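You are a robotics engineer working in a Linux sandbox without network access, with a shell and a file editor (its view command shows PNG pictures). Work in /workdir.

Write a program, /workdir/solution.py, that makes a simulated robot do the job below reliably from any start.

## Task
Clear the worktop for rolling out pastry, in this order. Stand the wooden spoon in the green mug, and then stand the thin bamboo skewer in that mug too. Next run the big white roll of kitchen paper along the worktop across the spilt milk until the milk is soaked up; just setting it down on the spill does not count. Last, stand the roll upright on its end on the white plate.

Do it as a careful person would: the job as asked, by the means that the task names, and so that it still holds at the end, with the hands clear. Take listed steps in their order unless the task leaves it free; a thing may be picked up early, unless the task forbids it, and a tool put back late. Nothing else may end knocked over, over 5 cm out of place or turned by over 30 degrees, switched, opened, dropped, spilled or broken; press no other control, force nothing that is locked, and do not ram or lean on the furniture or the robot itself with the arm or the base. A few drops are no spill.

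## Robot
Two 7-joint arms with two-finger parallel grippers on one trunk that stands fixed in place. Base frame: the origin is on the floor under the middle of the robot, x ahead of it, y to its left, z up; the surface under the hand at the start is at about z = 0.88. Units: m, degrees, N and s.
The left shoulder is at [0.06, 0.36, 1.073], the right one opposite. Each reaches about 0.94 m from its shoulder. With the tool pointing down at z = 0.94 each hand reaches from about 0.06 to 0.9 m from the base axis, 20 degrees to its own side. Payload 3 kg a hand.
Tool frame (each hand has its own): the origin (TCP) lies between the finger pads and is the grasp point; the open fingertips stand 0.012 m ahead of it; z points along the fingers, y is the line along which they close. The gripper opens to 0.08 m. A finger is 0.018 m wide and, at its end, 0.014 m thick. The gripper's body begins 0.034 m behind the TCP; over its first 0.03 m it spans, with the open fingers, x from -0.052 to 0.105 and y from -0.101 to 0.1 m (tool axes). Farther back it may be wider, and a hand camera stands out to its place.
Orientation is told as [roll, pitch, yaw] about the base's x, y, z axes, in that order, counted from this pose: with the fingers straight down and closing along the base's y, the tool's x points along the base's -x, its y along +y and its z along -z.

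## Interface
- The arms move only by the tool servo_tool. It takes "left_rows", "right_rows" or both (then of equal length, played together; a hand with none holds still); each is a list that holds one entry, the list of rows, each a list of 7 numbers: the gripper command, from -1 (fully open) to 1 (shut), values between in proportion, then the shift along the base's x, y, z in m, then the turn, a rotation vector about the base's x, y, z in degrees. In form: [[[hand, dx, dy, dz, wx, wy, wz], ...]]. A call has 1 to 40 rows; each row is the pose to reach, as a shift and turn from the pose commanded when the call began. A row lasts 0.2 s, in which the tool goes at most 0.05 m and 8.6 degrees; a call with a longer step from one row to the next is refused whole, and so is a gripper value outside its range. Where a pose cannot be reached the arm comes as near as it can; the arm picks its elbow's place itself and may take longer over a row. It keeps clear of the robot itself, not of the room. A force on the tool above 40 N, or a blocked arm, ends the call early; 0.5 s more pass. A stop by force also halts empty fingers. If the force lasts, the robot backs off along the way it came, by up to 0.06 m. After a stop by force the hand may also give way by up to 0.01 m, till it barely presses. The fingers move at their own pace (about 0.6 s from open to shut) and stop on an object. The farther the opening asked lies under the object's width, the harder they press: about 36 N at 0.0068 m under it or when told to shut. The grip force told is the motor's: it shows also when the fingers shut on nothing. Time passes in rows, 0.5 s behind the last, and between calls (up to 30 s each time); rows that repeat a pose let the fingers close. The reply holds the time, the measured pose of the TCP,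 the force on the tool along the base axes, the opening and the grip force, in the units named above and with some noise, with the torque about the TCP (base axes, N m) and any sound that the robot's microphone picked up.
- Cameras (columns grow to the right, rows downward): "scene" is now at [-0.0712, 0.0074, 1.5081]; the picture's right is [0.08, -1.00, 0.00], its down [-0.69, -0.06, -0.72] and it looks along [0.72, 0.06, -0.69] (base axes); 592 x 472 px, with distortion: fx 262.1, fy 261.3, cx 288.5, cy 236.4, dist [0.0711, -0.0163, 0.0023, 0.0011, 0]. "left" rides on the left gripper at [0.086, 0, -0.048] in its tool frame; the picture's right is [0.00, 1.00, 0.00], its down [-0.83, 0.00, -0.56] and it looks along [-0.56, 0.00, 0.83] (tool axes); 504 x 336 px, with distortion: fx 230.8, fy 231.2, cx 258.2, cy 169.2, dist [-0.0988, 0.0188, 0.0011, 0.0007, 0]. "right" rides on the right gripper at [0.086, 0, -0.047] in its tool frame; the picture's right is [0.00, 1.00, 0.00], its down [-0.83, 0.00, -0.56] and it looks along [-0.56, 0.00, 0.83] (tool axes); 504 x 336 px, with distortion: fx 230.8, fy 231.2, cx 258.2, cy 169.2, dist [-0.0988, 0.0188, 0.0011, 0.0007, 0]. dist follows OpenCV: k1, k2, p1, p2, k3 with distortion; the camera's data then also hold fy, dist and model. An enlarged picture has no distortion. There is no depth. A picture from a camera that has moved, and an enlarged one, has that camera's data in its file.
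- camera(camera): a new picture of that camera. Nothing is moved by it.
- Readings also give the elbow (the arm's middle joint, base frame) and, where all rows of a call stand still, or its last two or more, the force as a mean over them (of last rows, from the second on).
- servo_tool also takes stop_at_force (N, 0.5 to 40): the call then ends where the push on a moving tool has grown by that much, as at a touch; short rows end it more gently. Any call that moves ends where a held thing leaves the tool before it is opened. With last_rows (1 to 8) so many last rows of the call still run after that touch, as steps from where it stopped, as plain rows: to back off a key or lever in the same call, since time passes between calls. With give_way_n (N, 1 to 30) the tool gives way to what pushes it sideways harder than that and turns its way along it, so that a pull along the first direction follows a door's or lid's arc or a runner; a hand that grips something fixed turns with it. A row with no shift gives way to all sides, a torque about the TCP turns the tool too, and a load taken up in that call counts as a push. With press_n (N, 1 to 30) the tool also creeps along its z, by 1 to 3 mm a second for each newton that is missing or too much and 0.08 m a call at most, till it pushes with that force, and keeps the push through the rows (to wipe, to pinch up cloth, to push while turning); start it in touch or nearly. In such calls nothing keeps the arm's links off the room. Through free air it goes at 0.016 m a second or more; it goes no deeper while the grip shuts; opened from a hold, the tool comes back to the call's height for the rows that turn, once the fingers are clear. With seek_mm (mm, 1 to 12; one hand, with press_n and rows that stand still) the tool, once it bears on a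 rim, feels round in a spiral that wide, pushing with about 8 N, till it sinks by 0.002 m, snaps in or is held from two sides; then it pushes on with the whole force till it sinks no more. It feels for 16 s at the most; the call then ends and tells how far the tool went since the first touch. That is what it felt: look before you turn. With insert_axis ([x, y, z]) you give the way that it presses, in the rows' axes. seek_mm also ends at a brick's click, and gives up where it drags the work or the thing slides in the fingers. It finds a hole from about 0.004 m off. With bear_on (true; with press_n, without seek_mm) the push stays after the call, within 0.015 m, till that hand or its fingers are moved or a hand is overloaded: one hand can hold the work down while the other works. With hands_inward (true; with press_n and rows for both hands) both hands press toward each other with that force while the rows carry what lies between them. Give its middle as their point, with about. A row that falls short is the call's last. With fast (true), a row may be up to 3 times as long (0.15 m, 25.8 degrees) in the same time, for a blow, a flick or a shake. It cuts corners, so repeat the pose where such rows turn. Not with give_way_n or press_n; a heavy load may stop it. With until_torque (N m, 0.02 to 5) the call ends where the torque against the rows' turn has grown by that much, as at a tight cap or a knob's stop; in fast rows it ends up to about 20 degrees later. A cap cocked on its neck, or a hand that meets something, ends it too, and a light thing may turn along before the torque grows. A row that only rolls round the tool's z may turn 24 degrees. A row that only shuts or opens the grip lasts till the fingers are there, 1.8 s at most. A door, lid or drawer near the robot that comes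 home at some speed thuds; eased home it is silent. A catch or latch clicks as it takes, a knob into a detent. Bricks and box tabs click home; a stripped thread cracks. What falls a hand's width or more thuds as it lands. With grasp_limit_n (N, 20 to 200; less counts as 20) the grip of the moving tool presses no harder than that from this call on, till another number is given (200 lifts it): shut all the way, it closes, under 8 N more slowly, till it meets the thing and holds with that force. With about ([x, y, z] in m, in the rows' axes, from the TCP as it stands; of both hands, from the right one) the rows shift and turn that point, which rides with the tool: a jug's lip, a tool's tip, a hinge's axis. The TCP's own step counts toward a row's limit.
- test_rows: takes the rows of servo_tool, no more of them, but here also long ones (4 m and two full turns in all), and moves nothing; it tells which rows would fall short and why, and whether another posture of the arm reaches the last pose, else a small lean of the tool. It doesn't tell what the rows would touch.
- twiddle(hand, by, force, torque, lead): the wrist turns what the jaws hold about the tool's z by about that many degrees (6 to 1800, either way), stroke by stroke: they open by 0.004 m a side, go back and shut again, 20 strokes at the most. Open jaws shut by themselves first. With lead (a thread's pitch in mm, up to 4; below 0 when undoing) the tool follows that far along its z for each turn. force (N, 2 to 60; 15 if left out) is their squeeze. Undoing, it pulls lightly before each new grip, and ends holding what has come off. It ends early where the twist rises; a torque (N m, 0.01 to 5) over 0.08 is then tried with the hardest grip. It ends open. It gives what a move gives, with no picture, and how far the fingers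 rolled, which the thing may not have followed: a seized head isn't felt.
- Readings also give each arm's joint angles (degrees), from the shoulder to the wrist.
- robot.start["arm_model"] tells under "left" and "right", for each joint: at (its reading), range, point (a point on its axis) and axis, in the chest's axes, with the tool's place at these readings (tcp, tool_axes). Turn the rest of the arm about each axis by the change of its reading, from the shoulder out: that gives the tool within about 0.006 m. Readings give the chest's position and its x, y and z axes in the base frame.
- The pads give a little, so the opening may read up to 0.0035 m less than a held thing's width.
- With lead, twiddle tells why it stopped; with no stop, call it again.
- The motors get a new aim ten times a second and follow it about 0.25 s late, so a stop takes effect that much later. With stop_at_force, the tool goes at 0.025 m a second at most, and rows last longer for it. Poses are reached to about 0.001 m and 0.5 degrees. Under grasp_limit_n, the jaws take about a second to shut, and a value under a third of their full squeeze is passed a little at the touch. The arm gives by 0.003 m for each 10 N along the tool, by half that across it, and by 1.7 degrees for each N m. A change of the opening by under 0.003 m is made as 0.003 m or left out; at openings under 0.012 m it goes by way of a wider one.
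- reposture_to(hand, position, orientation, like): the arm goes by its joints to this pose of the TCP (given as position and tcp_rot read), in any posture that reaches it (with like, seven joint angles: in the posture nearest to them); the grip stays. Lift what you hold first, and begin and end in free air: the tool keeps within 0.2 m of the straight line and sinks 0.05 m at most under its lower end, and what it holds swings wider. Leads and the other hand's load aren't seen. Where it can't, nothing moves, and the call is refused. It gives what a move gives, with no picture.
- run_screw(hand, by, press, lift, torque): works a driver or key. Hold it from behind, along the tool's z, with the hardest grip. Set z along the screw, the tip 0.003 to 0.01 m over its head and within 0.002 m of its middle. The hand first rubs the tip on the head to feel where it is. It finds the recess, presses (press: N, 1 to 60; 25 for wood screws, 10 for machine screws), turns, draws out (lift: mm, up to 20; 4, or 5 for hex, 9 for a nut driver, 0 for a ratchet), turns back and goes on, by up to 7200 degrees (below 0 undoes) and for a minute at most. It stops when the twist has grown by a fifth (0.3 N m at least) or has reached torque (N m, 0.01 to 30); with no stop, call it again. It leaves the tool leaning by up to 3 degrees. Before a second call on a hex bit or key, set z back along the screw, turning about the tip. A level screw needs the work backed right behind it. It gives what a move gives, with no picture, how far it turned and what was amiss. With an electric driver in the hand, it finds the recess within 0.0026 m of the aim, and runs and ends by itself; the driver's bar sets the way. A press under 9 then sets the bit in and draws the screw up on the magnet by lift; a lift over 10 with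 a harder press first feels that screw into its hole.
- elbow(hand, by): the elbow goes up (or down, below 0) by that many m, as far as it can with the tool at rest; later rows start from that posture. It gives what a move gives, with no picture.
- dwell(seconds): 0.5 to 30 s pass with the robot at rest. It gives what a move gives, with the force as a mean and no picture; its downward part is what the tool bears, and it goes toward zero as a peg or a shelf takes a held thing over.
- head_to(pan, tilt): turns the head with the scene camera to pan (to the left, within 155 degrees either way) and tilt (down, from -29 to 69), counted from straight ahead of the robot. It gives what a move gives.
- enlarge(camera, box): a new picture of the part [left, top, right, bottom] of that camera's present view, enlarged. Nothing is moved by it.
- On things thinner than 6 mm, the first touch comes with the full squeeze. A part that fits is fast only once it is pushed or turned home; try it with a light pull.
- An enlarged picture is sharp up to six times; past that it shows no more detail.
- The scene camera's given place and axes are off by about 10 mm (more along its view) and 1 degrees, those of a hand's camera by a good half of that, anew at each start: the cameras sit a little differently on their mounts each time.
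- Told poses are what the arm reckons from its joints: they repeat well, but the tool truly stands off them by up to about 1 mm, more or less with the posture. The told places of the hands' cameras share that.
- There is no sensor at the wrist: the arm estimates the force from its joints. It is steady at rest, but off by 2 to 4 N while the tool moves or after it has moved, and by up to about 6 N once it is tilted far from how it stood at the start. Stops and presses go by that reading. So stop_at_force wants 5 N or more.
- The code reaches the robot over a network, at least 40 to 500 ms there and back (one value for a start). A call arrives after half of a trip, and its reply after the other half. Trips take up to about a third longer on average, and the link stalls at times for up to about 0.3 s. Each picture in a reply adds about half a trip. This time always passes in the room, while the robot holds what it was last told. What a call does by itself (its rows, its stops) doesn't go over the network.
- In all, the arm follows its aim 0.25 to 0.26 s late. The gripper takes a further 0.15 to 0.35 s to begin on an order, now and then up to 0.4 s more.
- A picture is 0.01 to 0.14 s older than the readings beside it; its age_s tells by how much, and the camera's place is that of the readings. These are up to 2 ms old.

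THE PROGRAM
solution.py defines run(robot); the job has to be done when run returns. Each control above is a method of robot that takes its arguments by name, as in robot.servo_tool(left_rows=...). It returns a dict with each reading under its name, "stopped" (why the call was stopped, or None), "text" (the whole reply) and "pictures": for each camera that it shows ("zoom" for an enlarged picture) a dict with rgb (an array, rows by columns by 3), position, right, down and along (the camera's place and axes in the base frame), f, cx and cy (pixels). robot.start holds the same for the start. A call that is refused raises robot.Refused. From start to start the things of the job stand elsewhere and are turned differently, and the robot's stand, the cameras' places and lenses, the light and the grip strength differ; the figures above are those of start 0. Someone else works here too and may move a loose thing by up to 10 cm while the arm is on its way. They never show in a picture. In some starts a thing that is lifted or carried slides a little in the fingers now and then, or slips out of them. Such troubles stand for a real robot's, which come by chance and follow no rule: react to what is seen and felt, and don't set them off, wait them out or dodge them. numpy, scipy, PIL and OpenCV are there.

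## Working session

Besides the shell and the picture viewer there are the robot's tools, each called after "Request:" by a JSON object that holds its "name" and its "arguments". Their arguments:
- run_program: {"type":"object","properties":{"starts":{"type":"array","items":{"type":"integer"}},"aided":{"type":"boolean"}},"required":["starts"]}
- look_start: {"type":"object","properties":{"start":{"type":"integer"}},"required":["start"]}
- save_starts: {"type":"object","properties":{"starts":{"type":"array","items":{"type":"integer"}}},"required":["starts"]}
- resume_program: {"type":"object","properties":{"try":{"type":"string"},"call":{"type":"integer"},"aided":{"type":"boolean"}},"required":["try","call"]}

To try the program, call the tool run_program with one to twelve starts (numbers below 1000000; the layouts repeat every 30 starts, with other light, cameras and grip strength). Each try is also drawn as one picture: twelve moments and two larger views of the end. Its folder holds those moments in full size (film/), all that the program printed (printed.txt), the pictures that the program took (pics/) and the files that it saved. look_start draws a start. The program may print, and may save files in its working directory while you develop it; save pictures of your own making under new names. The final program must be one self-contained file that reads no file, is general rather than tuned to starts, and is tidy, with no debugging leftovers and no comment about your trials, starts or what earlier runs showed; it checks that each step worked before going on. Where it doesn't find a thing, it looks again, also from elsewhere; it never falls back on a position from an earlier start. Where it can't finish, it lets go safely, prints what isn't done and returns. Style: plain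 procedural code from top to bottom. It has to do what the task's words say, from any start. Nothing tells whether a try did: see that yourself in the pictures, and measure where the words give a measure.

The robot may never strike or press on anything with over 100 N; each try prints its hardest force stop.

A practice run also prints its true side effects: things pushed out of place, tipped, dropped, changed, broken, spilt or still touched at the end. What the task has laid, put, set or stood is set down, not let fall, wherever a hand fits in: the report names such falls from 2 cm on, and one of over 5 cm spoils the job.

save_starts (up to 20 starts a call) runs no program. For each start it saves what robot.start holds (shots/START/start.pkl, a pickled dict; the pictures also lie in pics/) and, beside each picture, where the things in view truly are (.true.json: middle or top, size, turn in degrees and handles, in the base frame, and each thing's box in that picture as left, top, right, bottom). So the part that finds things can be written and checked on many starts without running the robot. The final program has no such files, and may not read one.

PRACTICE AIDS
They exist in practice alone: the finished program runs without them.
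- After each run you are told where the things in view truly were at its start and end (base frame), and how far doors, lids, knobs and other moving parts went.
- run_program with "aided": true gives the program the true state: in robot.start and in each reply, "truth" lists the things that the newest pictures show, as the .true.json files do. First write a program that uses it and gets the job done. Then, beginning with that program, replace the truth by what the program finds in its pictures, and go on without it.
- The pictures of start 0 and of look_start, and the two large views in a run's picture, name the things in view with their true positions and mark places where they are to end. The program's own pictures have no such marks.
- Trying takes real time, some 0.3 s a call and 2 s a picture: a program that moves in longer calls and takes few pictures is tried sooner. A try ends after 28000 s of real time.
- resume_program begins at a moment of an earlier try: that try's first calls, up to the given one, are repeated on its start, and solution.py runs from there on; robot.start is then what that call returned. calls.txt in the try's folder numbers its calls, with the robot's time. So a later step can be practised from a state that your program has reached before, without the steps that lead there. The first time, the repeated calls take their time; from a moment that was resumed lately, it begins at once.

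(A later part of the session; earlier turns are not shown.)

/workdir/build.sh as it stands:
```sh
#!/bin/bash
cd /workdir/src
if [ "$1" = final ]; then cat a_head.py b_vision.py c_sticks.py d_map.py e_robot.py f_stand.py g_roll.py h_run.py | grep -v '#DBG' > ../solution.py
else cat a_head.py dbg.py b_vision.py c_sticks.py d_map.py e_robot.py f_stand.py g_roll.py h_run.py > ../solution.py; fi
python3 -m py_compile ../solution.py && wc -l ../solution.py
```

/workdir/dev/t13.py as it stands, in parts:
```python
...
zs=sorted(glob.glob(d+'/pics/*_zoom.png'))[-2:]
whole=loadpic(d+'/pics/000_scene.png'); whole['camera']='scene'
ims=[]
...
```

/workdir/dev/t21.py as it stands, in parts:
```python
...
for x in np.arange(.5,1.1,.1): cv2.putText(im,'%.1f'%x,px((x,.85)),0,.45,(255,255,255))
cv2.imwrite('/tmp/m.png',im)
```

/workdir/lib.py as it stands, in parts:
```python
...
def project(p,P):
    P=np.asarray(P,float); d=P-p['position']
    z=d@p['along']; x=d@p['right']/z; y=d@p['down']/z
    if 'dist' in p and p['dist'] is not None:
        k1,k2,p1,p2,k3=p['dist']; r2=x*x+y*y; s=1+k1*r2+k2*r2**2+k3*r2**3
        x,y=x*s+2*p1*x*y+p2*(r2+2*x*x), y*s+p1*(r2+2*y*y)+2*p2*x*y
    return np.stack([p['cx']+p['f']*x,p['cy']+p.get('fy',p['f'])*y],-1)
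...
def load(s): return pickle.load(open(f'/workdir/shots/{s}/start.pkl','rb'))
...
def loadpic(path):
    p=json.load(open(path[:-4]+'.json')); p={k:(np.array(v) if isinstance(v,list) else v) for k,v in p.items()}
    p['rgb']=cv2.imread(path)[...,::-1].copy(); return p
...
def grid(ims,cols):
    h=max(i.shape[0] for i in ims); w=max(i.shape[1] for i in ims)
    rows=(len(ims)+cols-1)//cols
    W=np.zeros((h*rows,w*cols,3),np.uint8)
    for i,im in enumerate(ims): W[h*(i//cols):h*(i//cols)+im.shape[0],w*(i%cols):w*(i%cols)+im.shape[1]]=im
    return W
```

Request:
{"name": "run_program", "arguments": {"starts": [147,148,149,150,151,152,153,154,156,157,158,159]}}

```text
start 147: the program ran to its end; ended at 354 s after 184 calls; force stops 0; side effects: none; picture: runs/024_start147/film.png
truly, at the start (base frame, m): wooden spoon middle [0.733, 0.448, 0.888], turned 85.0 degrees; mug middle [0.817, 0.151, 0.927], turned 89.0 degrees; bamboo skewer middle [0.659, 0.436, 0.882], turned 105.0 degrees; kitchen roll middle [0.703, -0.079, 0.995], turned -68.0 degrees; side plate middle [0.659, -0.274, 0.89], turned -93.0 degrees
truly, at the end (base frame, m): wooden spoon middle [0.843, 0.088, 1.012], turned 122.0 degrees; mug middle [0.817, 0.151, 0.927], turned 89.0 degrees; bamboo skewer middle [0.844, 0.112, 0.978], turned 96.0 degrees; kitchen roll middle [0.66, -0.274, 1.001], turned -68.0 degrees; side plate middle [0.659, -0.274, 0.89], turned -93.0 degrees; oven glove middle [0.656, -0.569, 0.894], turned -86.0 degrees; whisk middle [0.835, 0.56, 0.907], turned -87.0 degrees
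truly, parts that move: baking cupboard drawer slides from 0 (shut) to 475 (open) mm: 0 at the start, 0 to 0 on the way, 0 at the end
The job is done.

start 148: the program ran to its end; ended at 350 s after 219 calls; force stops 0; side effects: none; picture: runs/024_start148/film.png
truly, at the start (base frame, m): wooden spoon middle [0.737, 0.481, 0.888], turned -95.0 degrees; mug middle [0.818, 0.11, 0.927], turned -13.0 degrees; bamboo skewer middle [0.644, 0.38, 0.882], turned -123.0 degrees; kitchen roll middle [0.653, -0.216, 0.995], turned 14.0 degrees; side plate middle [0.886, -0.394, 0.89], turned 95.0 degrees
truly, at the end (base frame, m): wooden spoon middle [0.828, 0.07, 1.012], turned 121.0 degrees; mug middle [0.818, 0.11, 0.927], turned -13.0 degrees; bamboo skewer middle [0.828, 0.092, 0.979], turned -87.0 degrees; kitchen roll middle [0.886, -0.391, 1.001], turned 18.0 degrees; side plate middle [0.886, -0.394, 0.89], turned 95.0 degrees; oven glove middle [0.656, -0.569, 0.894], turned -86.0 degrees; whisk middle [0.835, 0.56, 0.907], turned -87.0 degrees
truly, parts that move: top tool cabinet drawer slides from 0 (shut) to 475 (open) mm: 0 at the start, 0 to 0 on the way, 0 at the end; baking cupboard drawer slides from 0 (shut) to 475 (open) mm: 0 at the start, 0 to 0 on the way, 0 at the end; second tool cabinet drawer slides from 0 (shut) to 475 (open) mm: 0 at the start, 0 to 0 on the way, 0 at the end; oven door turns from 0 (shut) to 88 (open) degrees: -0 at the start, -0 to -0 on the way, -0 at the end; oven temperature dial turns from 0 (shut) to 270 (open) degrees: 0 at the start, 0 to 0 on the way, 0 at the end; oven timer dial turns from 0 (shut) to 270 (open) degrees: 0 at the start, 0 to 0 on the way, 0 at the end
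The job is done.

start 149: the program ran to its end; ended at 261 s after 161 calls; force stops 0; side effects: none; picture: runs/024_start149/film.png
truly, at the start (base frame, m): wooden spoon middle [0.559, 0.415, 0.888], turned 75.0 degrees; mug middle [0.775, 0.12, 0.927], turned 112.0 degrees; bamboo skewer middle [0.58, 0.2, 0.882], turned -163.0 degrees; kitchen roll middle [0.575, -0.074, 0.995], turned -29.0 degrees; side plate middle [0.635, -0.277, 0.89], turned 90.0 degrees
truly, at the end (base frame, m): wooden spoon middle [0.807, 0.059, 1.012], turned 119.0 degrees; mug middle [0.775, 0.12, 0.927], turned 112.0 degrees; bamboo skewer middle [0.784, 0.07, 0.976], turned -43.0 degrees; kitchen roll middle [0.636, -0.277, 1.001], turned -29.0 degrees; side plate middle [0.635, -0.277, 0.89], turned 90.0 degrees; whisk middle [0.785, 0.56, 0.907], turned -87.0 degrees; oven door middle [0.997, -0.462, 1.023], turned to -0.0 degrees (shut 0.0, open 88.0); teaspoon middle [0.8, 0.31, 0.887], turned -82.0 degrees; oven glove middle [0.606, -0.569, 0.894], turned -86.0 degrees
truly, parts that move: oven door turns from 0 (shut) to 88 (open) degrees: -0 at the start, -0 to -0 on the way, -0 at the end; baking cupboard drawer slides from 0 (shut) to 475 (open) mm: 0 at the start, 0 to 0 on the way, 0 at the end
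The job is done.

start 150: the program ran to its end; ended at 410 s after 253 calls; force stops 1, the hardest at 40 N; side effects: none; picture: runs/024_start150/film.png
truly, at the start (base frame, m): wooden spoon middle [0.739, 0.461, 0.888], turned 98.0 degrees; mug middle [0.835, 0.082, 0.927], turned 179.0 degrees; bamboo skewer middle [0.604, 0.513, 0.882], turned -86.0 degrees; kitchen roll middle [0.632, -0.077, 0.995], turned -128.0 degrees; side plate middle [0.69, -0.3, 0.89], turned -90.0 degrees; loaf tin middle [0.955, -0.145, 0.915], turned 2.0 degrees
truly, at the end (base frame, m): wooden spoon middle [0.878, 0.037, 1.012], turned 119.0 degrees; mug middle [0.835, 0.082, 0.927], turned 179.0 degrees; bamboo skewer middle [0.856, 0.048, 0.976], turned -44.0 degrees; kitchen roll middle [0.689, -0.298, 1.001], turned -126.0 degrees; side plate middle [0.69, -0.3, 0.89], turned -90.0 degrees; oven glove middle [0.656, -0.569, 0.894], turned -86.0 degrees; whisk middle [0.835, 0.56, 0.907], turned -87.0 degrees
truly, parts that move: baking cupboard drawer slides from 0 (shut) to 475 (open) mm: 0 at the start, 0 to 0 on the way, 0 at the end; oven door turns from 0 (shut) to 88 (open) degrees: -0 at the start, -0 to -0 on the way, -0 at the end
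The job is done.

start 151: the program ran to its end; ended at 311 s after 171 calls; force stops 0; side effects: none; picture: runs/024_start151/film.png
truly, at the start (base frame, m): wooden spoon middle [0.601, 0.543, 0.888], turned -145.0 degrees; mug middle [0.801, 0.113, 0.927], turned -98.0 degrees; bamboo skewer middle [0.572, 0.326, 0.882], turned 80.0 degrees; kitchen roll middle [0.578, -0.075, 0.995], turned -151.0 degrees; side plate middle [0.64, -0.3, 0.89], turned -90.0 degrees; loaf tin middle [0.905, -0.145, 0.915], turned 2.0 degrees; pastry brush middle [0.88, -0.245, 0.886], turned -2.0 degrees
truly, at the end (base frame, m): wooden spoon middle [0.837, 0.091, 1.012], turned 126.0 degrees; mug middle [0.801, 0.113, 0.927], turned -98.0 degrees; bamboo skewer middle [0.812, 0.1, 0.976], turned 147.0 degrees; kitchen roll middle [0.639, -0.299, 1.001], turned -152.0 degrees; side plate middle [0.64, -0.3, 0.89], turned -90.0 degrees; whisk middle [0.785, 0.56, 0.907], turned -87.0 degrees; teaspoon middle [0.8, 0.31, 0.887], turned -82.0 degrees; oven door middle [0.997, -0.461, 1.023], turned to -0.0 degrees (shut 0.0, open 88.0); oven glove middle [0.607, -0.569, 0.894], turned -86.0 degrees
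truly, parts that move: oven door turns from 0 (shut) to 88 (open) degrees: -0 at the start, -0 to -0 on the way, -0 at the end; top tool cabinet drawer slides from 0 (shut) to 475 (open) mm: 0 at the start, 0 to 0 on the way, 0 at the end; second tool cabinet drawer slides from 0 (shut) to 475 (open) mm: 0 at the start, 0 to 0 on the way, 0 at the end; baking cupboard drawer slides from 0 (shut) to 475 (open) mm: 0 at the start, 0 to 0 on the way, 0 at the end; kitchen scale tare button slides from 0 (shut) to 2 (open) mm: -0 at the start, -0 to -0 on the way, -0 at the end
The job is done.

start 152: the program ran to its end; ended at 296 s after 186 calls; force stops 0; side effects: none; picture: runs/024_start152/film.png
truly, at the start (base frame, m): wooden spoon middle [0.688, 0.407, 0.888], turned -98.0 degrees; mug middle [0.768, 0.172, 0.927], turned 39.0 degrees; bamboo skewer middle [0.545, 0.349, 0.882], turned -64.0 degrees; kitchen roll middle [0.575, -0.029, 0.995], turned 18.0 degrees; side plate middle [0.644, -0.22, 0.89], turned -86.0 degrees; loaf tin middle [0.905, -0.095, 0.915], turned 2.0 degrees
truly, at the end (base frame, m): wooden spoon middle [0.78, 0.116, 1.012], turned 123.0 degrees; mug middle [0.768, 0.172, 0.927], turned 39.0 degrees; bamboo skewer middle [0.781, 0.139, 0.978], turned 95.0 degrees; kitchen roll middle [0.641, -0.221, 1.001], turned 12.0 degrees; side plate middle [0.644, -0.22, 0.89], turned -86.0 degrees; oven glove middle [0.606, -0.519, 0.894], turned -86.0 degrees; teaspoon middle [0.8, 0.36, 0.887], turned -82.0 degrees; oven door middle [0.997, -0.412, 1.023], turned to -0.0 degrees (shut 0.0, open 88.0); whisk middle [0.785, 0.61, 0.907], turned -87.0 degrees
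truly, parts that move: oven door turns from 0 (shut) to 88 (open) degrees: -0 at the start, -0 to -0 on the way, -0 at the end; baking cupboard drawer slides from 0 (shut) to 475 (open) mm: 0 at the start, 0 to 0 on the way, 0 at the end
The job is done.

start 153: the program ran to its end; ended at 282 s after 170 calls; force stops 0; side effects: none; picture: runs/024_start153/film.png
truly, at the start (base frame, m): wooden spoon middle [0.695, 0.352, 0.888], turned -97.0 degrees; mug middle [0.821, 0.078, 0.927], turned -129.0 degrees; bamboo skewer middle [0.599, 0.325, 0.882], turned 79.0 degrees; kitchen roll middle [0.604, -0.1, 0.995], turned -102.0 degrees; side plate middle [0.69, -0.3, 0.89], turned -90.0 degrees
truly, at the end (base frame, m): wooden spoon middle [0.861, 0.049, 1.012], turned 122.0 degrees; mug middle [0.821, 0.078, 0.927], turned -129.0 degrees; bamboo skewer middle [0.836, 0.06, 0.973], turned 129.0 degrees; kitchen roll middle [0.691, -0.299, 1.001], turned -100.0 degrees; side plate middle [0.69, -0.3, 0.89], turned -90.0 degrees; oven glove middle [0.657, -0.569, 0.894], turned -86.0 degrees; whisk middle [0.836, 0.56, 0.907], turned -87.0 degrees
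truly, parts that move: baking cupboard drawer slides from 0 (shut) to 475 (open) mm: 0 at the start, 0 to 0 on the way, 0 at the end; top tool cabinet drawer slides from 0 (shut) to 475 (open) mm: 0 at the start, 0 to 0 on the way, 0 at the end; oven door turns from 0 (shut) to 88 (open) degrees: -0 at the start, -0 to -0 on the way, -0 at the end
The job is done.

start 154: the program ran to its end; ended at 267 s after 158 calls; force stops 0; side effects: none; picture: runs/024_start154/film.png
truly, at the start (base frame, m): wooden spoon middle [0.591, 0.406, 0.888], turned 97.0 degrees; mug middle [0.844, -0.043, 0.927], turned 50.0 degrees; bamboo skewer middle [0.687, 0.249, 0.882], turned -74.0 degrees; kitchen roll middle [0.617, -0.135, 0.995], turned -27.0 degrees; side plate middle [0.69, -0.35, 0.89], turned -90.0 degrees; teaspoon middle [0.85, 0.26, 0.887], turned -82.0 degrees
truly, at the end (base frame, m): wooden spoon middle [0.849, -0.106, 1.012], turned 112.0 degrees; mug middle [0.843, -0.043, 0.927], turned 50.0 degrees; bamboo skewer middle [0.83, -0.091, 0.979], turned 132.0 degrees; kitchen roll middle [0.689, -0.35, 1.001], turned -27.0 degrees; side plate middle [0.69, -0.35, 0.89], turned -90.0 degrees; whisk middle [0.835, 0.51, 0.907], turned -87.0 degrees
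truly, parts that move: baking cupboard drawer slides from 0 (shut) to 475 (open) mm: 0 at the start, 0 to 0 on the way, 0 at the end; oven door turns from 0 (shut) to 88 (open) degrees: -0 at the start, -0 to -0 on the way, -0 at the end
The job is done.

start 156: the program ran to its end; ended at 294 s after 163 calls; force stops 0; side effects: none; picture: runs/024_start156/film.png
truly, at the start (base frame, m): wooden spoon middle [0.629, 0.568, 0.888], turned 96.0 degrees; mug middle [0.817, 0.107, 0.927], turned 75.0 degrees; bamboo skewer middle [0.56, 0.278, 0.882], turned 94.0 degrees; kitchen roll middle [0.644, -0.062, 0.995], turned 47.0 degrees; side plate middle [0.69, -0.3, 0.89], turned -90.0 degrees
truly, at the end (base frame, m): wooden spoon middle [0.836, 0.045, 1.012], turned 118.0 degrees; mug middle [0.817, 0.107, 0.927], turned 75.0 degrees; bamboo skewer middle [0.815, 0.056, 0.977], turned 134.0 degrees; kitchen roll middle [0.69, -0.3, 1.001], turned 48.0 degrees; side plate middle [0.69, -0.3, 0.89], turned -90.0 degrees; oven glove middle [0.657, -0.569, 0.894], turned -86.0 degrees; whisk middle [0.835, 0.56, 0.907], turned -87.0 degrees
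truly, parts that move: baking cupboard drawer slides from 0 (shut) to 475 (open) mm: 0 at the start, 0 to 0 on the way, 0 at the end; top tool cabinet drawer slides from 0 (shut) to 475 (open) mm: 0 at the start, 0 to 0 on the way, 0 at the end; oven door turns from 0 (shut) to 88 (open) degrees: -0 at the start, -0 to -0 on the way, -0 at the end
The job is done.

start 157: the program ran to its end; ended at 304 s after 186 calls; force stops 0; side effects: none; picture: runs/024_start157/film.png
truly, at the start (base frame, m): wooden spoon middle [0.693, 0.414, 0.888], turned -88.0 degrees; mug middle [0.978, 0.366, 0.927], turned -41.0 degrees; bamboo skewer middle [0.587, 0.25, 0.882], turned -97.0 degrees; kitchen roll middle [0.679, -0.105, 0.995], turned -169.0 degrees; side plate middle [0.69, -0.3, 0.89], turned -90.0 degrees; teaspoon middle [0.85, 0.31, 0.887], turned -82.0 degrees; loaf tin middle [0.955, -0.145, 0.915], turned 2.0 degrees
truly, at the end (base frame, m): wooden spoon middle [1.004, 0.344, 1.012], turned 140.0 degrees; mug middle [0.978, 0.366, 0.927], turned -41.0 degrees; bamboo skewer middle [0.982, 0.348, 0.98], turned -10.0 degrees; kitchen roll middle [0.689, -0.3, 1.001], turned -167.0 degrees; side plate middle [0.69, -0.3, 0.89], turned -90.0 degrees; oven glove middle [0.656, -0.569, 0.894], turned -86.0 degrees; whisk middle [0.835, 0.56, 0.907], turned -87.0 degrees
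truly, parts that move: baking cupboard drawer slides from 0 (shut) to 475 (open) mm: 0 at the start, 0 to 0 on the way, 0 at the end; top tool cabinet drawer slides from 0 (shut) to 475 (open) mm: 0 at the start, 0 to 0 on the way, 0 at the end; oven door turns from 0 (shut) to 88 (open) degrees: -0 at the start, -0 to -0 on the way, -0 at the end
The job is done.

start 158: the program ran to its end; ended at 309 s after 190 calls; force stops 0; side effects: none; picture: runs/024_start158/film.png
truly, at the start (base frame, m): wooden spoon middle [0.701, 0.517, 0.888], turned 87.0 degrees; mug middle [0.821, 0.104, 0.927], turned 176.0 degrees; bamboo skewer middle [0.624, 0.261, 0.882], turned 34.0 degrees; kitchen roll middle [0.713, -0.09, 0.995], turned 28.0 degrees; side plate middle [0.69, -0.3, 0.89], turned -90.0 degrees
truly, at the end (base frame, m): wooden spoon middle [0.867, 0.059, 1.012], turned 123.0 degrees; mug middle [0.821, 0.104, 0.927], turned 176.0 degrees; bamboo skewer middle [0.845, 0.069, 0.978], turned 147.0 degrees; kitchen roll middle [0.689, -0.301, 1.001], turned 24.0 degrees; side plate middle [0.69, -0.3, 0.89], turned -90.0 degrees; oven glove middle [0.657, -0.569, 0.894], turned -86.0 degrees; whisk middle [0.835, 0.56, 0.907], turned -87.0 degrees
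truly, parts that move: baking cupboard drawer slides from 0 (shut) to 475 (open) mm: 0 at the start, 0 to 0 on the way, 0 at the end; top tool cabinet drawer slides from 0 (shut) to 475 (open) mm: 0 at the start, 0 to 0 on the way, 0 at the end; oven door turns from 0 (shut) to 88 (open) degrees: -0 at the start, -0 to -0 on the way, -0 at the end
The job is done.

start 159: the program ran to its end; ended at 388 s after 190 calls; force stops 0; side effects: none; picture: runs/024_start159/film.png
truly, at the start (base frame, m): wooden spoon middle [0.726, 0.387, 0.888], turned -86.0 degrees; mug middle [0.84, 0.152, 0.927], turned -90.0 degrees; bamboo skewer middle [0.673, 0.503, 0.882], turned 89.0 degrees; kitchen roll middle [0.737, -0.081, 0.995], turned -99.0 degrees; side plate middle [0.69, -0.3, 0.89], turned -90.0 degrees
truly, at the end (base frame, m): wooden spoon middle [0.868, 0.126, 1.012], turned 125.0 degrees; mug middle [0.84, 0.152, 0.927], turned -90.0 degrees; bamboo skewer middle [0.868, 0.149, 0.979], turned 96.0 degrees; kitchen roll middle [0.69, -0.297, 1.001], turned -97.0 degrees; side plate middle [0.69, -0.3, 0.89], turned -90.0 degrees; oven glove middle [0.656, -0.569, 0.894], turned -86.0 degrees; whisk middle [0.835, 0.56, 0.907], turned -87.0 degrees
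truly, parts that move: baking cupboard drawer slides from 0 (shut) to 475 (open) mm: 0 at the start, 0 to 0 on the way, 0 at the end; top tool cabinet drawer slides from 0 (shut) to 475 (open) mm: 0 at the start, 0 to 0 on the way, 0 at the end; oven door turns from 0 (shut) to 88 (open) degrees: -0 at the start, -0 to -0 on the way, -0 at the end
The job is done.
```

```bash
cd /workdir; cp solution.py final_024.py; ls runs/024_start150; head -3 runs/024_start150/calls.txt; grep -v -E "s (servo_tool|camera|enlarge)$" runs/024_start150/calls.txt | cut -c1-200 | head -20
```

```text
calls.txt
film
film.png
pics
printed.txt
solution.py
1 0.1 s enlarge
2 0.2 s enlarge
3 2.0 s servo_tool
```

View /workdir/runs/024_start150/film.png

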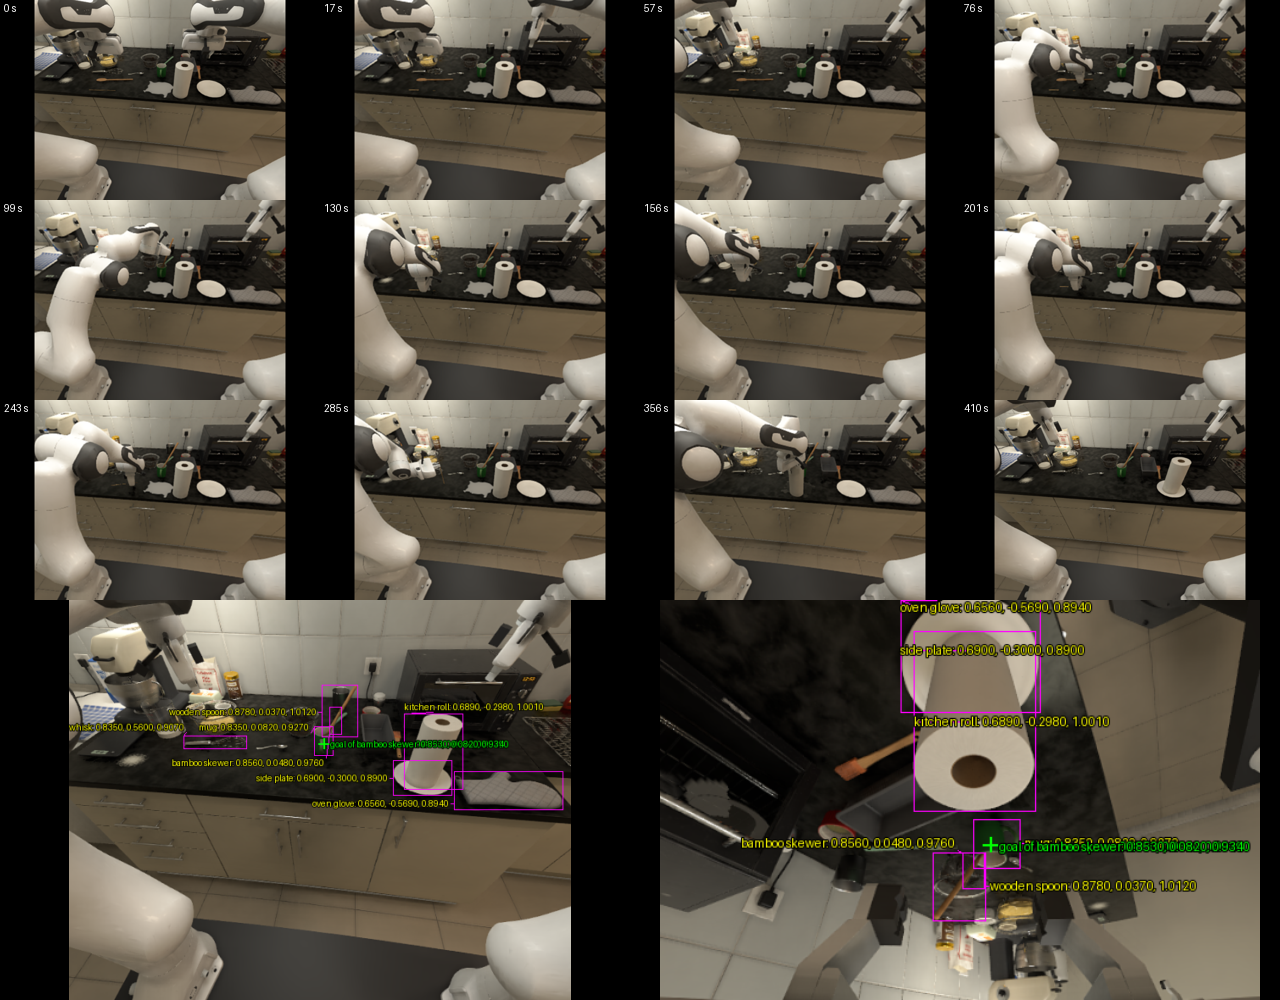

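```bash
cd /workdir; ./build.sh
```

```text
1304 ../solution.py
```

Request:
{"name": "run_program", "arguments": {"starts": [150], "aided": true}}

```text
start 150: the program ran to its end; ended at 267 s after 164 calls; force stops 0; side effects: none; picture: runs/025_start150/film.png
truly, at the start (base frame, m): wooden spoon middle [0.739, 0.461, 0.888], turned 98.0 degrees; mug middle [0.835, 0.082, 0.927], turned 179.0 degrees; bamboo skewer middle [0.604, 0.513, 0.882], turned -86.0 degrees; kitchen roll middle [0.632, -0.077, 0.995], turned -128.0 degrees; side plate middle [0.69, -0.3, 0.89], turned -90.0 degrees; loaf tin middle [0.955, -0.145, 0.915], turned 2.0 degrees
truly, at the end (base frame, m): wooden spoon middle [0.875, 0.035, 1.013], turned 117.0 degrees; mug middle [0.835, 0.082, 0.927], turned 179.0 degrees; bamboo skewer middle [0.859, 0.047, 0.983], turned -29.0 degrees; kitchen roll middle [0.69, -0.299, 1.001], turned -126.0 degrees; side plate middle [0.69, -0.3, 0.89], turned -90.0 degrees; oven glove middle [0.656, -0.569, 0.894], turned -86.0 degrees; whisk middle [0.835, 0.56, 0.907], turned -87.0 degrees
truly, parts that move: baking cupboard drawer slides from 0 (shut) to 475 (open) mm: 0 at the start, 0 to 0 on the way, 0 at the end; oven door turns from 0 (shut) to 88 (open) degrees: -0 at the start, -0 to -0 on the way, -0 at the end
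The job is done.
```

```bash
cd /workdir; ./lg 025 150 115 300 | cut -c1-200 | head -50
```

```text
116.1 DONE stand the spoon
125.0 lying skewer [[0.6103 0.4157 0.882 ] [0.5963 0.6142 0.882 ]]
130.3 low look [[0.6105 0.4117 0.882 ] [0.5964 0.6102 0.882 ]] (np.float64(0.16499999999999998),0)
134.8 l [0.6079,0.4495,0.8923] [-0.3,0.0,93.8] F [0.2,0.3,0.3] op 0.0163 0.0 q [8,17,-17,126,8,38,79] stopped in row 10 (left hand): FORCE 
144.6 locate mug [0.8512 0.0827 0.975 ] 0.1
144.6 held skewer (([-0.165 , 0. , 0.0105]),([ 1. ,-0. , 0.0008]))
149.1 locate mug [0.8512 0.0827 0.975 ] 0.1
149.1 held skewer (([-0.165 , 0. , 0.0096]),([ 1. ,-0. ,-0.0025]))
153.6 locate mug [0.8515 0.0826 0.975 ] 0.3
158.2 foot [-0.0158 -0.0217 0.0028] lean 8 yaw 120.68503567088027
158.2 attempt skewer True True
162.1 locate mug [0.8518 0.082 0.975 ] 0.7
162.1 standing spoon [0.7986 0.8504 0.9655]
162.1 standing skewer [-0.2049 -0.003 0.4583]
162.1 stands skewer [[-0.0216 -0.0075 0.884 ] [ 0.0486 -0.0488 1.0666]]
172.9 DONE stand the skewer
172.9 locate roll [ 0.6305 -0.0767 1.11 ] 1.0
172.9 locate plate [ 0.6899 -0.297 0.9 ] 0.4
172.9 merit {'left': np.int64(1684),'right': np.int64(1647)}
180.3 locate roll [ 0.6301 -0.0766 1.11 ] 0.5
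187.3 locate mug [0.851 0.0827 0.975 ] 1.0
187.3 path left [[0.63,-0.077],[0.704,0.144],[0.608,0.064],[0.728,0.032],[0.648,0.168],[0.736,0.144],[0.616,0.008],[0.68,0.0],[0.632,0.096],[0.712,0.104],[0.696,0.008],[0.616,0.024],[0.632,-0.104]]
190.5 l [0.6004,-0.0537,1.0823] [-0.1,0.2,52.5] F [1.0,0.4,0.0] op 0.0308 20.9 q [36,24,2,85,-1,72,90] stopped in row 4 (left hand): FORCE 
231.6 locate roll [ 0.6308 -0.1035 1.11 ] 1.6
231.6 milk left cm2 0.0 unseen 0
231.6 DONE milk
239.9 locate roll [ 0.631 -0.1011 1.11 ] 2.4
251.0 locate plate [ 0.6887 -0.2968 0.9 ] 1.3
254.1 r [0.6559,-0.3131,1.0891] [0.1,0.3,-65.9] F [1.1,0.3,0.1] op 0.0308 17.2 q [8,8,-3,106,1,66,70] stopped in row 12 (right hand): FORCE 
265.1 locate plate [ 0.6894 -0.2972 0.9 ] 0.8
265.1 locate roll [ 0.6899 -0.2963 1.114 ] 1.5
265.1 DONE roll
265.1 locate mug [0.8514 0.0833 0.975 ] 0.7
265.1 standing spoon [0.7406 0.8508 0.9999]
265.1 stands spoon [[-0.008 0.028 0.884 ] [ 0.0546 -0.1181 1.1373]]
265.1 locate mug [0.8515 0.0833 0.975 ] 0.1
265.1 standing spoon [0.7429 0.8648 1. ]
265.1 standing skewer [-0.2801 -0.0032 0.5233]
265.1 stands skewer [[-0.03 -0.014 0.884 ] [ 0.0525 -0.0494 1.0627]]
```

```bash
cd /workdir; awk '$2>118 && $2<300{printf "%s:%s%s ", $1, $2, substr($4,1,1)}' runs/024_start150/calls.txt; echo; python3 - <<'EOF'
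import glob,json
for f in sorted(glob.glob('/workdir/runs/024_start150/pics/*left.json')):
    j=json.load(open(f)); print(f[-13:-10],j['position'],end=' | ')
EOF
```

```text
64:122.7s 65:125.0s 66:125.1c 67:125.2e 68:126.4s 69:130.4s 70:130.4c 71:132.3s 72:134.8s 73:135.8s 74:137.0s 75:139.3s 76:144.3s 77:146.5s 78:146.6e 79:146.7c 80:146.8c 81:147.0c 82:147.1e 83:148.5s 84:153.5s 85:155.9s 86:155.9c 87:156.1e 88:157.2s 89:161.2s 90:161.3c 91:163.2s 92:165.4s 93:167.0s 94:168.4s 95:170.2s 96:171.7s 97:174.1s 98:179.1s 99:181.1s 100:181.1e 101:181.2c 102:181.3c 103:181.6c 104:181.7e 105:183.0s 106:188.0s 107:190.4s 108:190.4c 109:190.6e 110:191.7s 111:195.5s 112:195.6c 113:197.5s 114:200.0s 115:201.3s 116:202.7s 117:204.5s 118:207.3s 119:209.3s 120:211.7s 121:216.6s 122:220.2s 123:220.3e 124:220.4c 125:220.5c 126:220.7c 127:220.8e 128:222.6s 129:227.6s 130:230.4s 131:230.4c 132:230.6e 133:231.8s 134:235.5s 135:235.6c 136:237.5s 137:239.7s 138:241.3s 139:242.6s 140:244.2s 141:245.8s 142:248.2s 143:253.1s 144:255.5s 145:255.6e 146:255.7c 147:255.8c 148:256.0c 149:256.1e 150:257.5s 151:262.5s 152:265.2s 153:265.3c 154:265.4e 155:266.6s 156:270.6s 157:270.6c 158:272.5s 159:275.0s 160:276.5s 161:277.9s 162:280.3s 163:284.9s 164:285.0e 165:285.1c 166:285.3e 167:289.7s 168:289.8e 169:289.9c 170:290.1e 171:291.4s 172:294.2s 173:294.3e 174:294.4c 175:299.5s 
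000 [0.4278, 0.3511, 1.2357] | 018 [0.5336, 0.2503, 1.2665] | 021 [0.6599, 0.1638, 1.257] | 025 [0.6785, 0.3355, 1.2569] | 028 [0.7342, 0.3432, 1.2576] | 030 [0.553, 0.5002, 1.2708] | 036 [0.7549, 0.3041, 1.0484] | 041 [0.7555, 0.3066, 0.9627] | 072 [0.8269, 0.124, 1.2429] | 082 [0.6139, 0.3633, 1.0474] | 087 [0.6136, 0.3641, 0.961] | 097 [0.5529, 0.5005, 1.272] | 100 [0.5529, 0.5005, 1.272] | 106 [0.6152, 0.3433, 1.0467] | 110 [0.6149, 0.3445, 0.9619] | 123 [0.5525, 0.5006, 1.2706] | 125 [0.5525, 0.5005, 1.2707] | 131 [0.6602, 0.3003, 1.0474] | 135 [0.661, 0.3021, 0.9623] | 149 [0.5529, 0.4999, 1.2713] | 151 [0.5529, 0.4998, 1.2713] | 157 [0.7134, 0.2142, 1.0472] | 161 [0.7138, 0.2145, 0.9621] | 174 [0.5531, 0.4999, 1.2719] | 176 [0.5531, 0.4999, 1.2719] | 181 [0.7114, 0.2496, 1.0472] | 186 [0.7117, 0.2495, 0.9619] | 210 [0.7642, 0.1756, 1.1689] | 216 [0.553, 0.5, 1.2705] | 224 [0.5479, -0.1216, 1.207] | 252 [0.5532, 0.5002, 1.2721] | 255 [0.5531, 0.5002, 1.2721] | 278 [0.5531, 0.5002, 1.2721] | 281 [0.5531, 0.5002, 1.2721] | 285 [0.5531, 0.5002, 1.2721] | 
```

```bash
cd /workdir; cat > solution.py <<'EOF'
def run(robot):
    r = robot.start
    print({k: r[k] for k in r if k.startswith("left") and "joint" not in k and "elbow" not in k or k in ("stopped", "time")})
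    print([l for l in r["text"].split("\n") if ":" not in l[:22] or "sound" in l][:6])
EOF
```

```text
(no output)
```

Request:
{"name": "resume_program", "arguments": {"try": "024_start150", "call": 72}}

```text
start 150: the program ran to its end; ended at 135 s after 0 calls; force stops 0; side effects: none; picture: runs/026_start150/film.png
truly, at the start (base frame, m): wooden spoon middle [0.739, 0.461, 0.888], turned 98.0 degrees; mug middle [0.835, 0.082, 0.927], turned 179.0 degrees; bamboo skewer middle [0.604, 0.513, 0.882], turned -86.0 degrees; kitchen roll middle [0.632, -0.077, 0.995], turned -128.0 degrees; side plate middle [0.69, -0.3, 0.89], turned -90.0 degrees; loaf tin middle [0.955, -0.145, 0.915], turned 2.0 degrees
truly, at the end (base frame, m): wooden spoon middle [0.878, 0.037, 1.012], turned 119.0 degrees; mug middle [0.835, 0.082, 0.927], turned 179.0 degrees; bamboo skewer middle [0.604, 0.513, 0.882], turned -86.0 degrees; kitchen roll middle [0.632, -0.077, 0.995], turned -128.0 degrees; side plate middle [0.69, -0.3, 0.89], turned -90.0 degrees; whisk middle [0.835, 0.56, 0.907], turned -87.0 degrees; teaspoon middle [0.85, 0.31, 0.887], turned -82.0 degrees; baking cupboard drawer middle [0.786, 0.2, 0.758], slid to 0.0 (shut 0.0, open 0.475); large glass bowl middle [0.98, 0.6, 0.932], turned -90.0 degrees; oven glove middle [0.656, -0.569, 0.894], turned -86.0 degrees
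truly, parts that move: baking cupboard drawer slides from 0 (shut) to 475 (open) mm: 0 at the start, 0 to 0 on the way, 0 at the end
{'stopped': "stopped in row 9 (left hand): the force on the tool changed by as much as was asked; the commanded pose now lies on the row's line, as far along as the tool got", 'time': 134.8, 'left_position': [0.6084, 0.4494, 0.8923], 'left_tcp_rot': [0.0, -0.2, 94.3], 'left_wrist_force': [0.0, 1.5, 1.6], 'left_torque': [-0.35, 0.09, 0.23], 'left_opening': 0.0162, 'left_grasp_force': 0.0}
["left joints allow a turn about the tool's z of: [330.0, -70.0]", "stopped in row 9 (left hand): the force on the tool changed by as much as was asked; the commanded pose now lies on the row's line, as far along as the tool got"]
```

Request:
{"name": "resume_program", "arguments": {"try": "024_start150", "call": 73}}

```text
start 150: the program ran to its end; ended at 136 s after 0 calls; force stops 1, the hardest at 40 N; side effects: none; picture: runs/027_start150/film.png
truly, at the start (base frame, m): wooden spoon middle [0.739, 0.461, 0.888], turned 98.0 degrees; mug middle [0.835, 0.082, 0.927], turned 179.0 degrees; bamboo skewer middle [0.604, 0.513, 0.882], turned -86.0 degrees; kitchen roll middle [0.632, -0.077, 0.995], turned -128.0 degrees; side plate middle [0.69, -0.3, 0.89], turned -90.0 degrees; loaf tin middle [0.955, -0.145, 0.915], turned 2.0 degrees
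truly, at the end (base frame, m): wooden spoon middle [0.878, 0.037, 1.012], turned 119.0 degrees; mug middle [0.835, 0.082, 0.927], turned 179.0 degrees; bamboo skewer middle [0.604, 0.513, 0.882], turned -86.0 degrees; kitchen roll middle [0.632, -0.077, 0.995], turned -128.0 degrees; side plate middle [0.69, -0.3, 0.89], turned -90.0 degrees; whisk middle [0.835, 0.56, 0.907], turned -87.0 degrees; teaspoon middle [0.85, 0.31, 0.887], turned -82.0 degrees; baking cupboard drawer middle [0.786, 0.2, 0.758], slid to 0.0 (shut 0.0, open 0.475); large glass bowl middle [0.98, 0.6, 0.932], turned -90.0 degrees; oven glove middle [0.656, -0.569, 0.894], turned -86.0 degrees
truly, parts that move: baking cupboard drawer slides from 0 (shut) to 475 (open) mm: 0 at the start, 0 to 0 on the way, 0 at the end
{'stopped': 'stopped in row 1 (left hand): the force on the tool passed its limit at 40 N (the readings are from after the stop); the commanded pose is now the measured one', 'time': 135.8, 'left_position': [0.6083, 0.4493, 0.8926], 'left_tcp_rot': [0.0, -0.2, 94.3], 'left_wrist_force': [0.8, 0.5, -1.1], 'left_mean force': [-0.55, 1.48, 2.76], 'left_torque': [-0.23, 0.12, 0.09], 'left_opening': 0.0117, 'left_grasp_force': 0.2}
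["left joints allow a turn about the tool's z of: [330.0, -70.0]", 'stopped in row 1 (left hand): the force on the tool passed its limit at 40 N (the readings are from after the stop); the commanded pose is now the measured one']
```

```bash
cd /workdir; cp final_024.py solution.py
```

```text
(no output)
```

```bash
cd /workdir; cat > dev/ends.py <<'EOF'
import sys,glob,cv2,numpy as np,json
sys.path.insert(0,'/workdir')
from lib import *
ims=[]
for d in sorted(glob.glob(f'/workdir/runs/{sys.argv[1]}_start*')):
    p=loadpic(d+'/pics/000_scene.png'); fs=sorted(glob.glob(d+'/film/*.png'))
    uv=project(p,np.array([0.70,-0.04,0.96])).astype(int)
    im=cv2.imread(fs[-1]); k=im.shape[1]/p['rgb'].shape[1]
    c=im[int(k*(uv[1]-62)):int(k*(uv[1]+52)),int(k*(uv[0]-105)):int(k*(uv[0]+115))]
    c=cv2.resize(c,(440,228),interpolation=cv2.INTER_CUBIC); c=(255*(c/255.)**0.75).astype(np.uint8)
    cv2.putText(c,d.split('start')[-1],(3,16),0,.6,(0,255,255),2); ims.append(c)
cv2.imwrite('/tmp/m.png',grid(ims,3))
EOF
python3 dev/ends.py 024; cmp solution.py runs/024_start150/solution.py && echo same
```

```text
same
```

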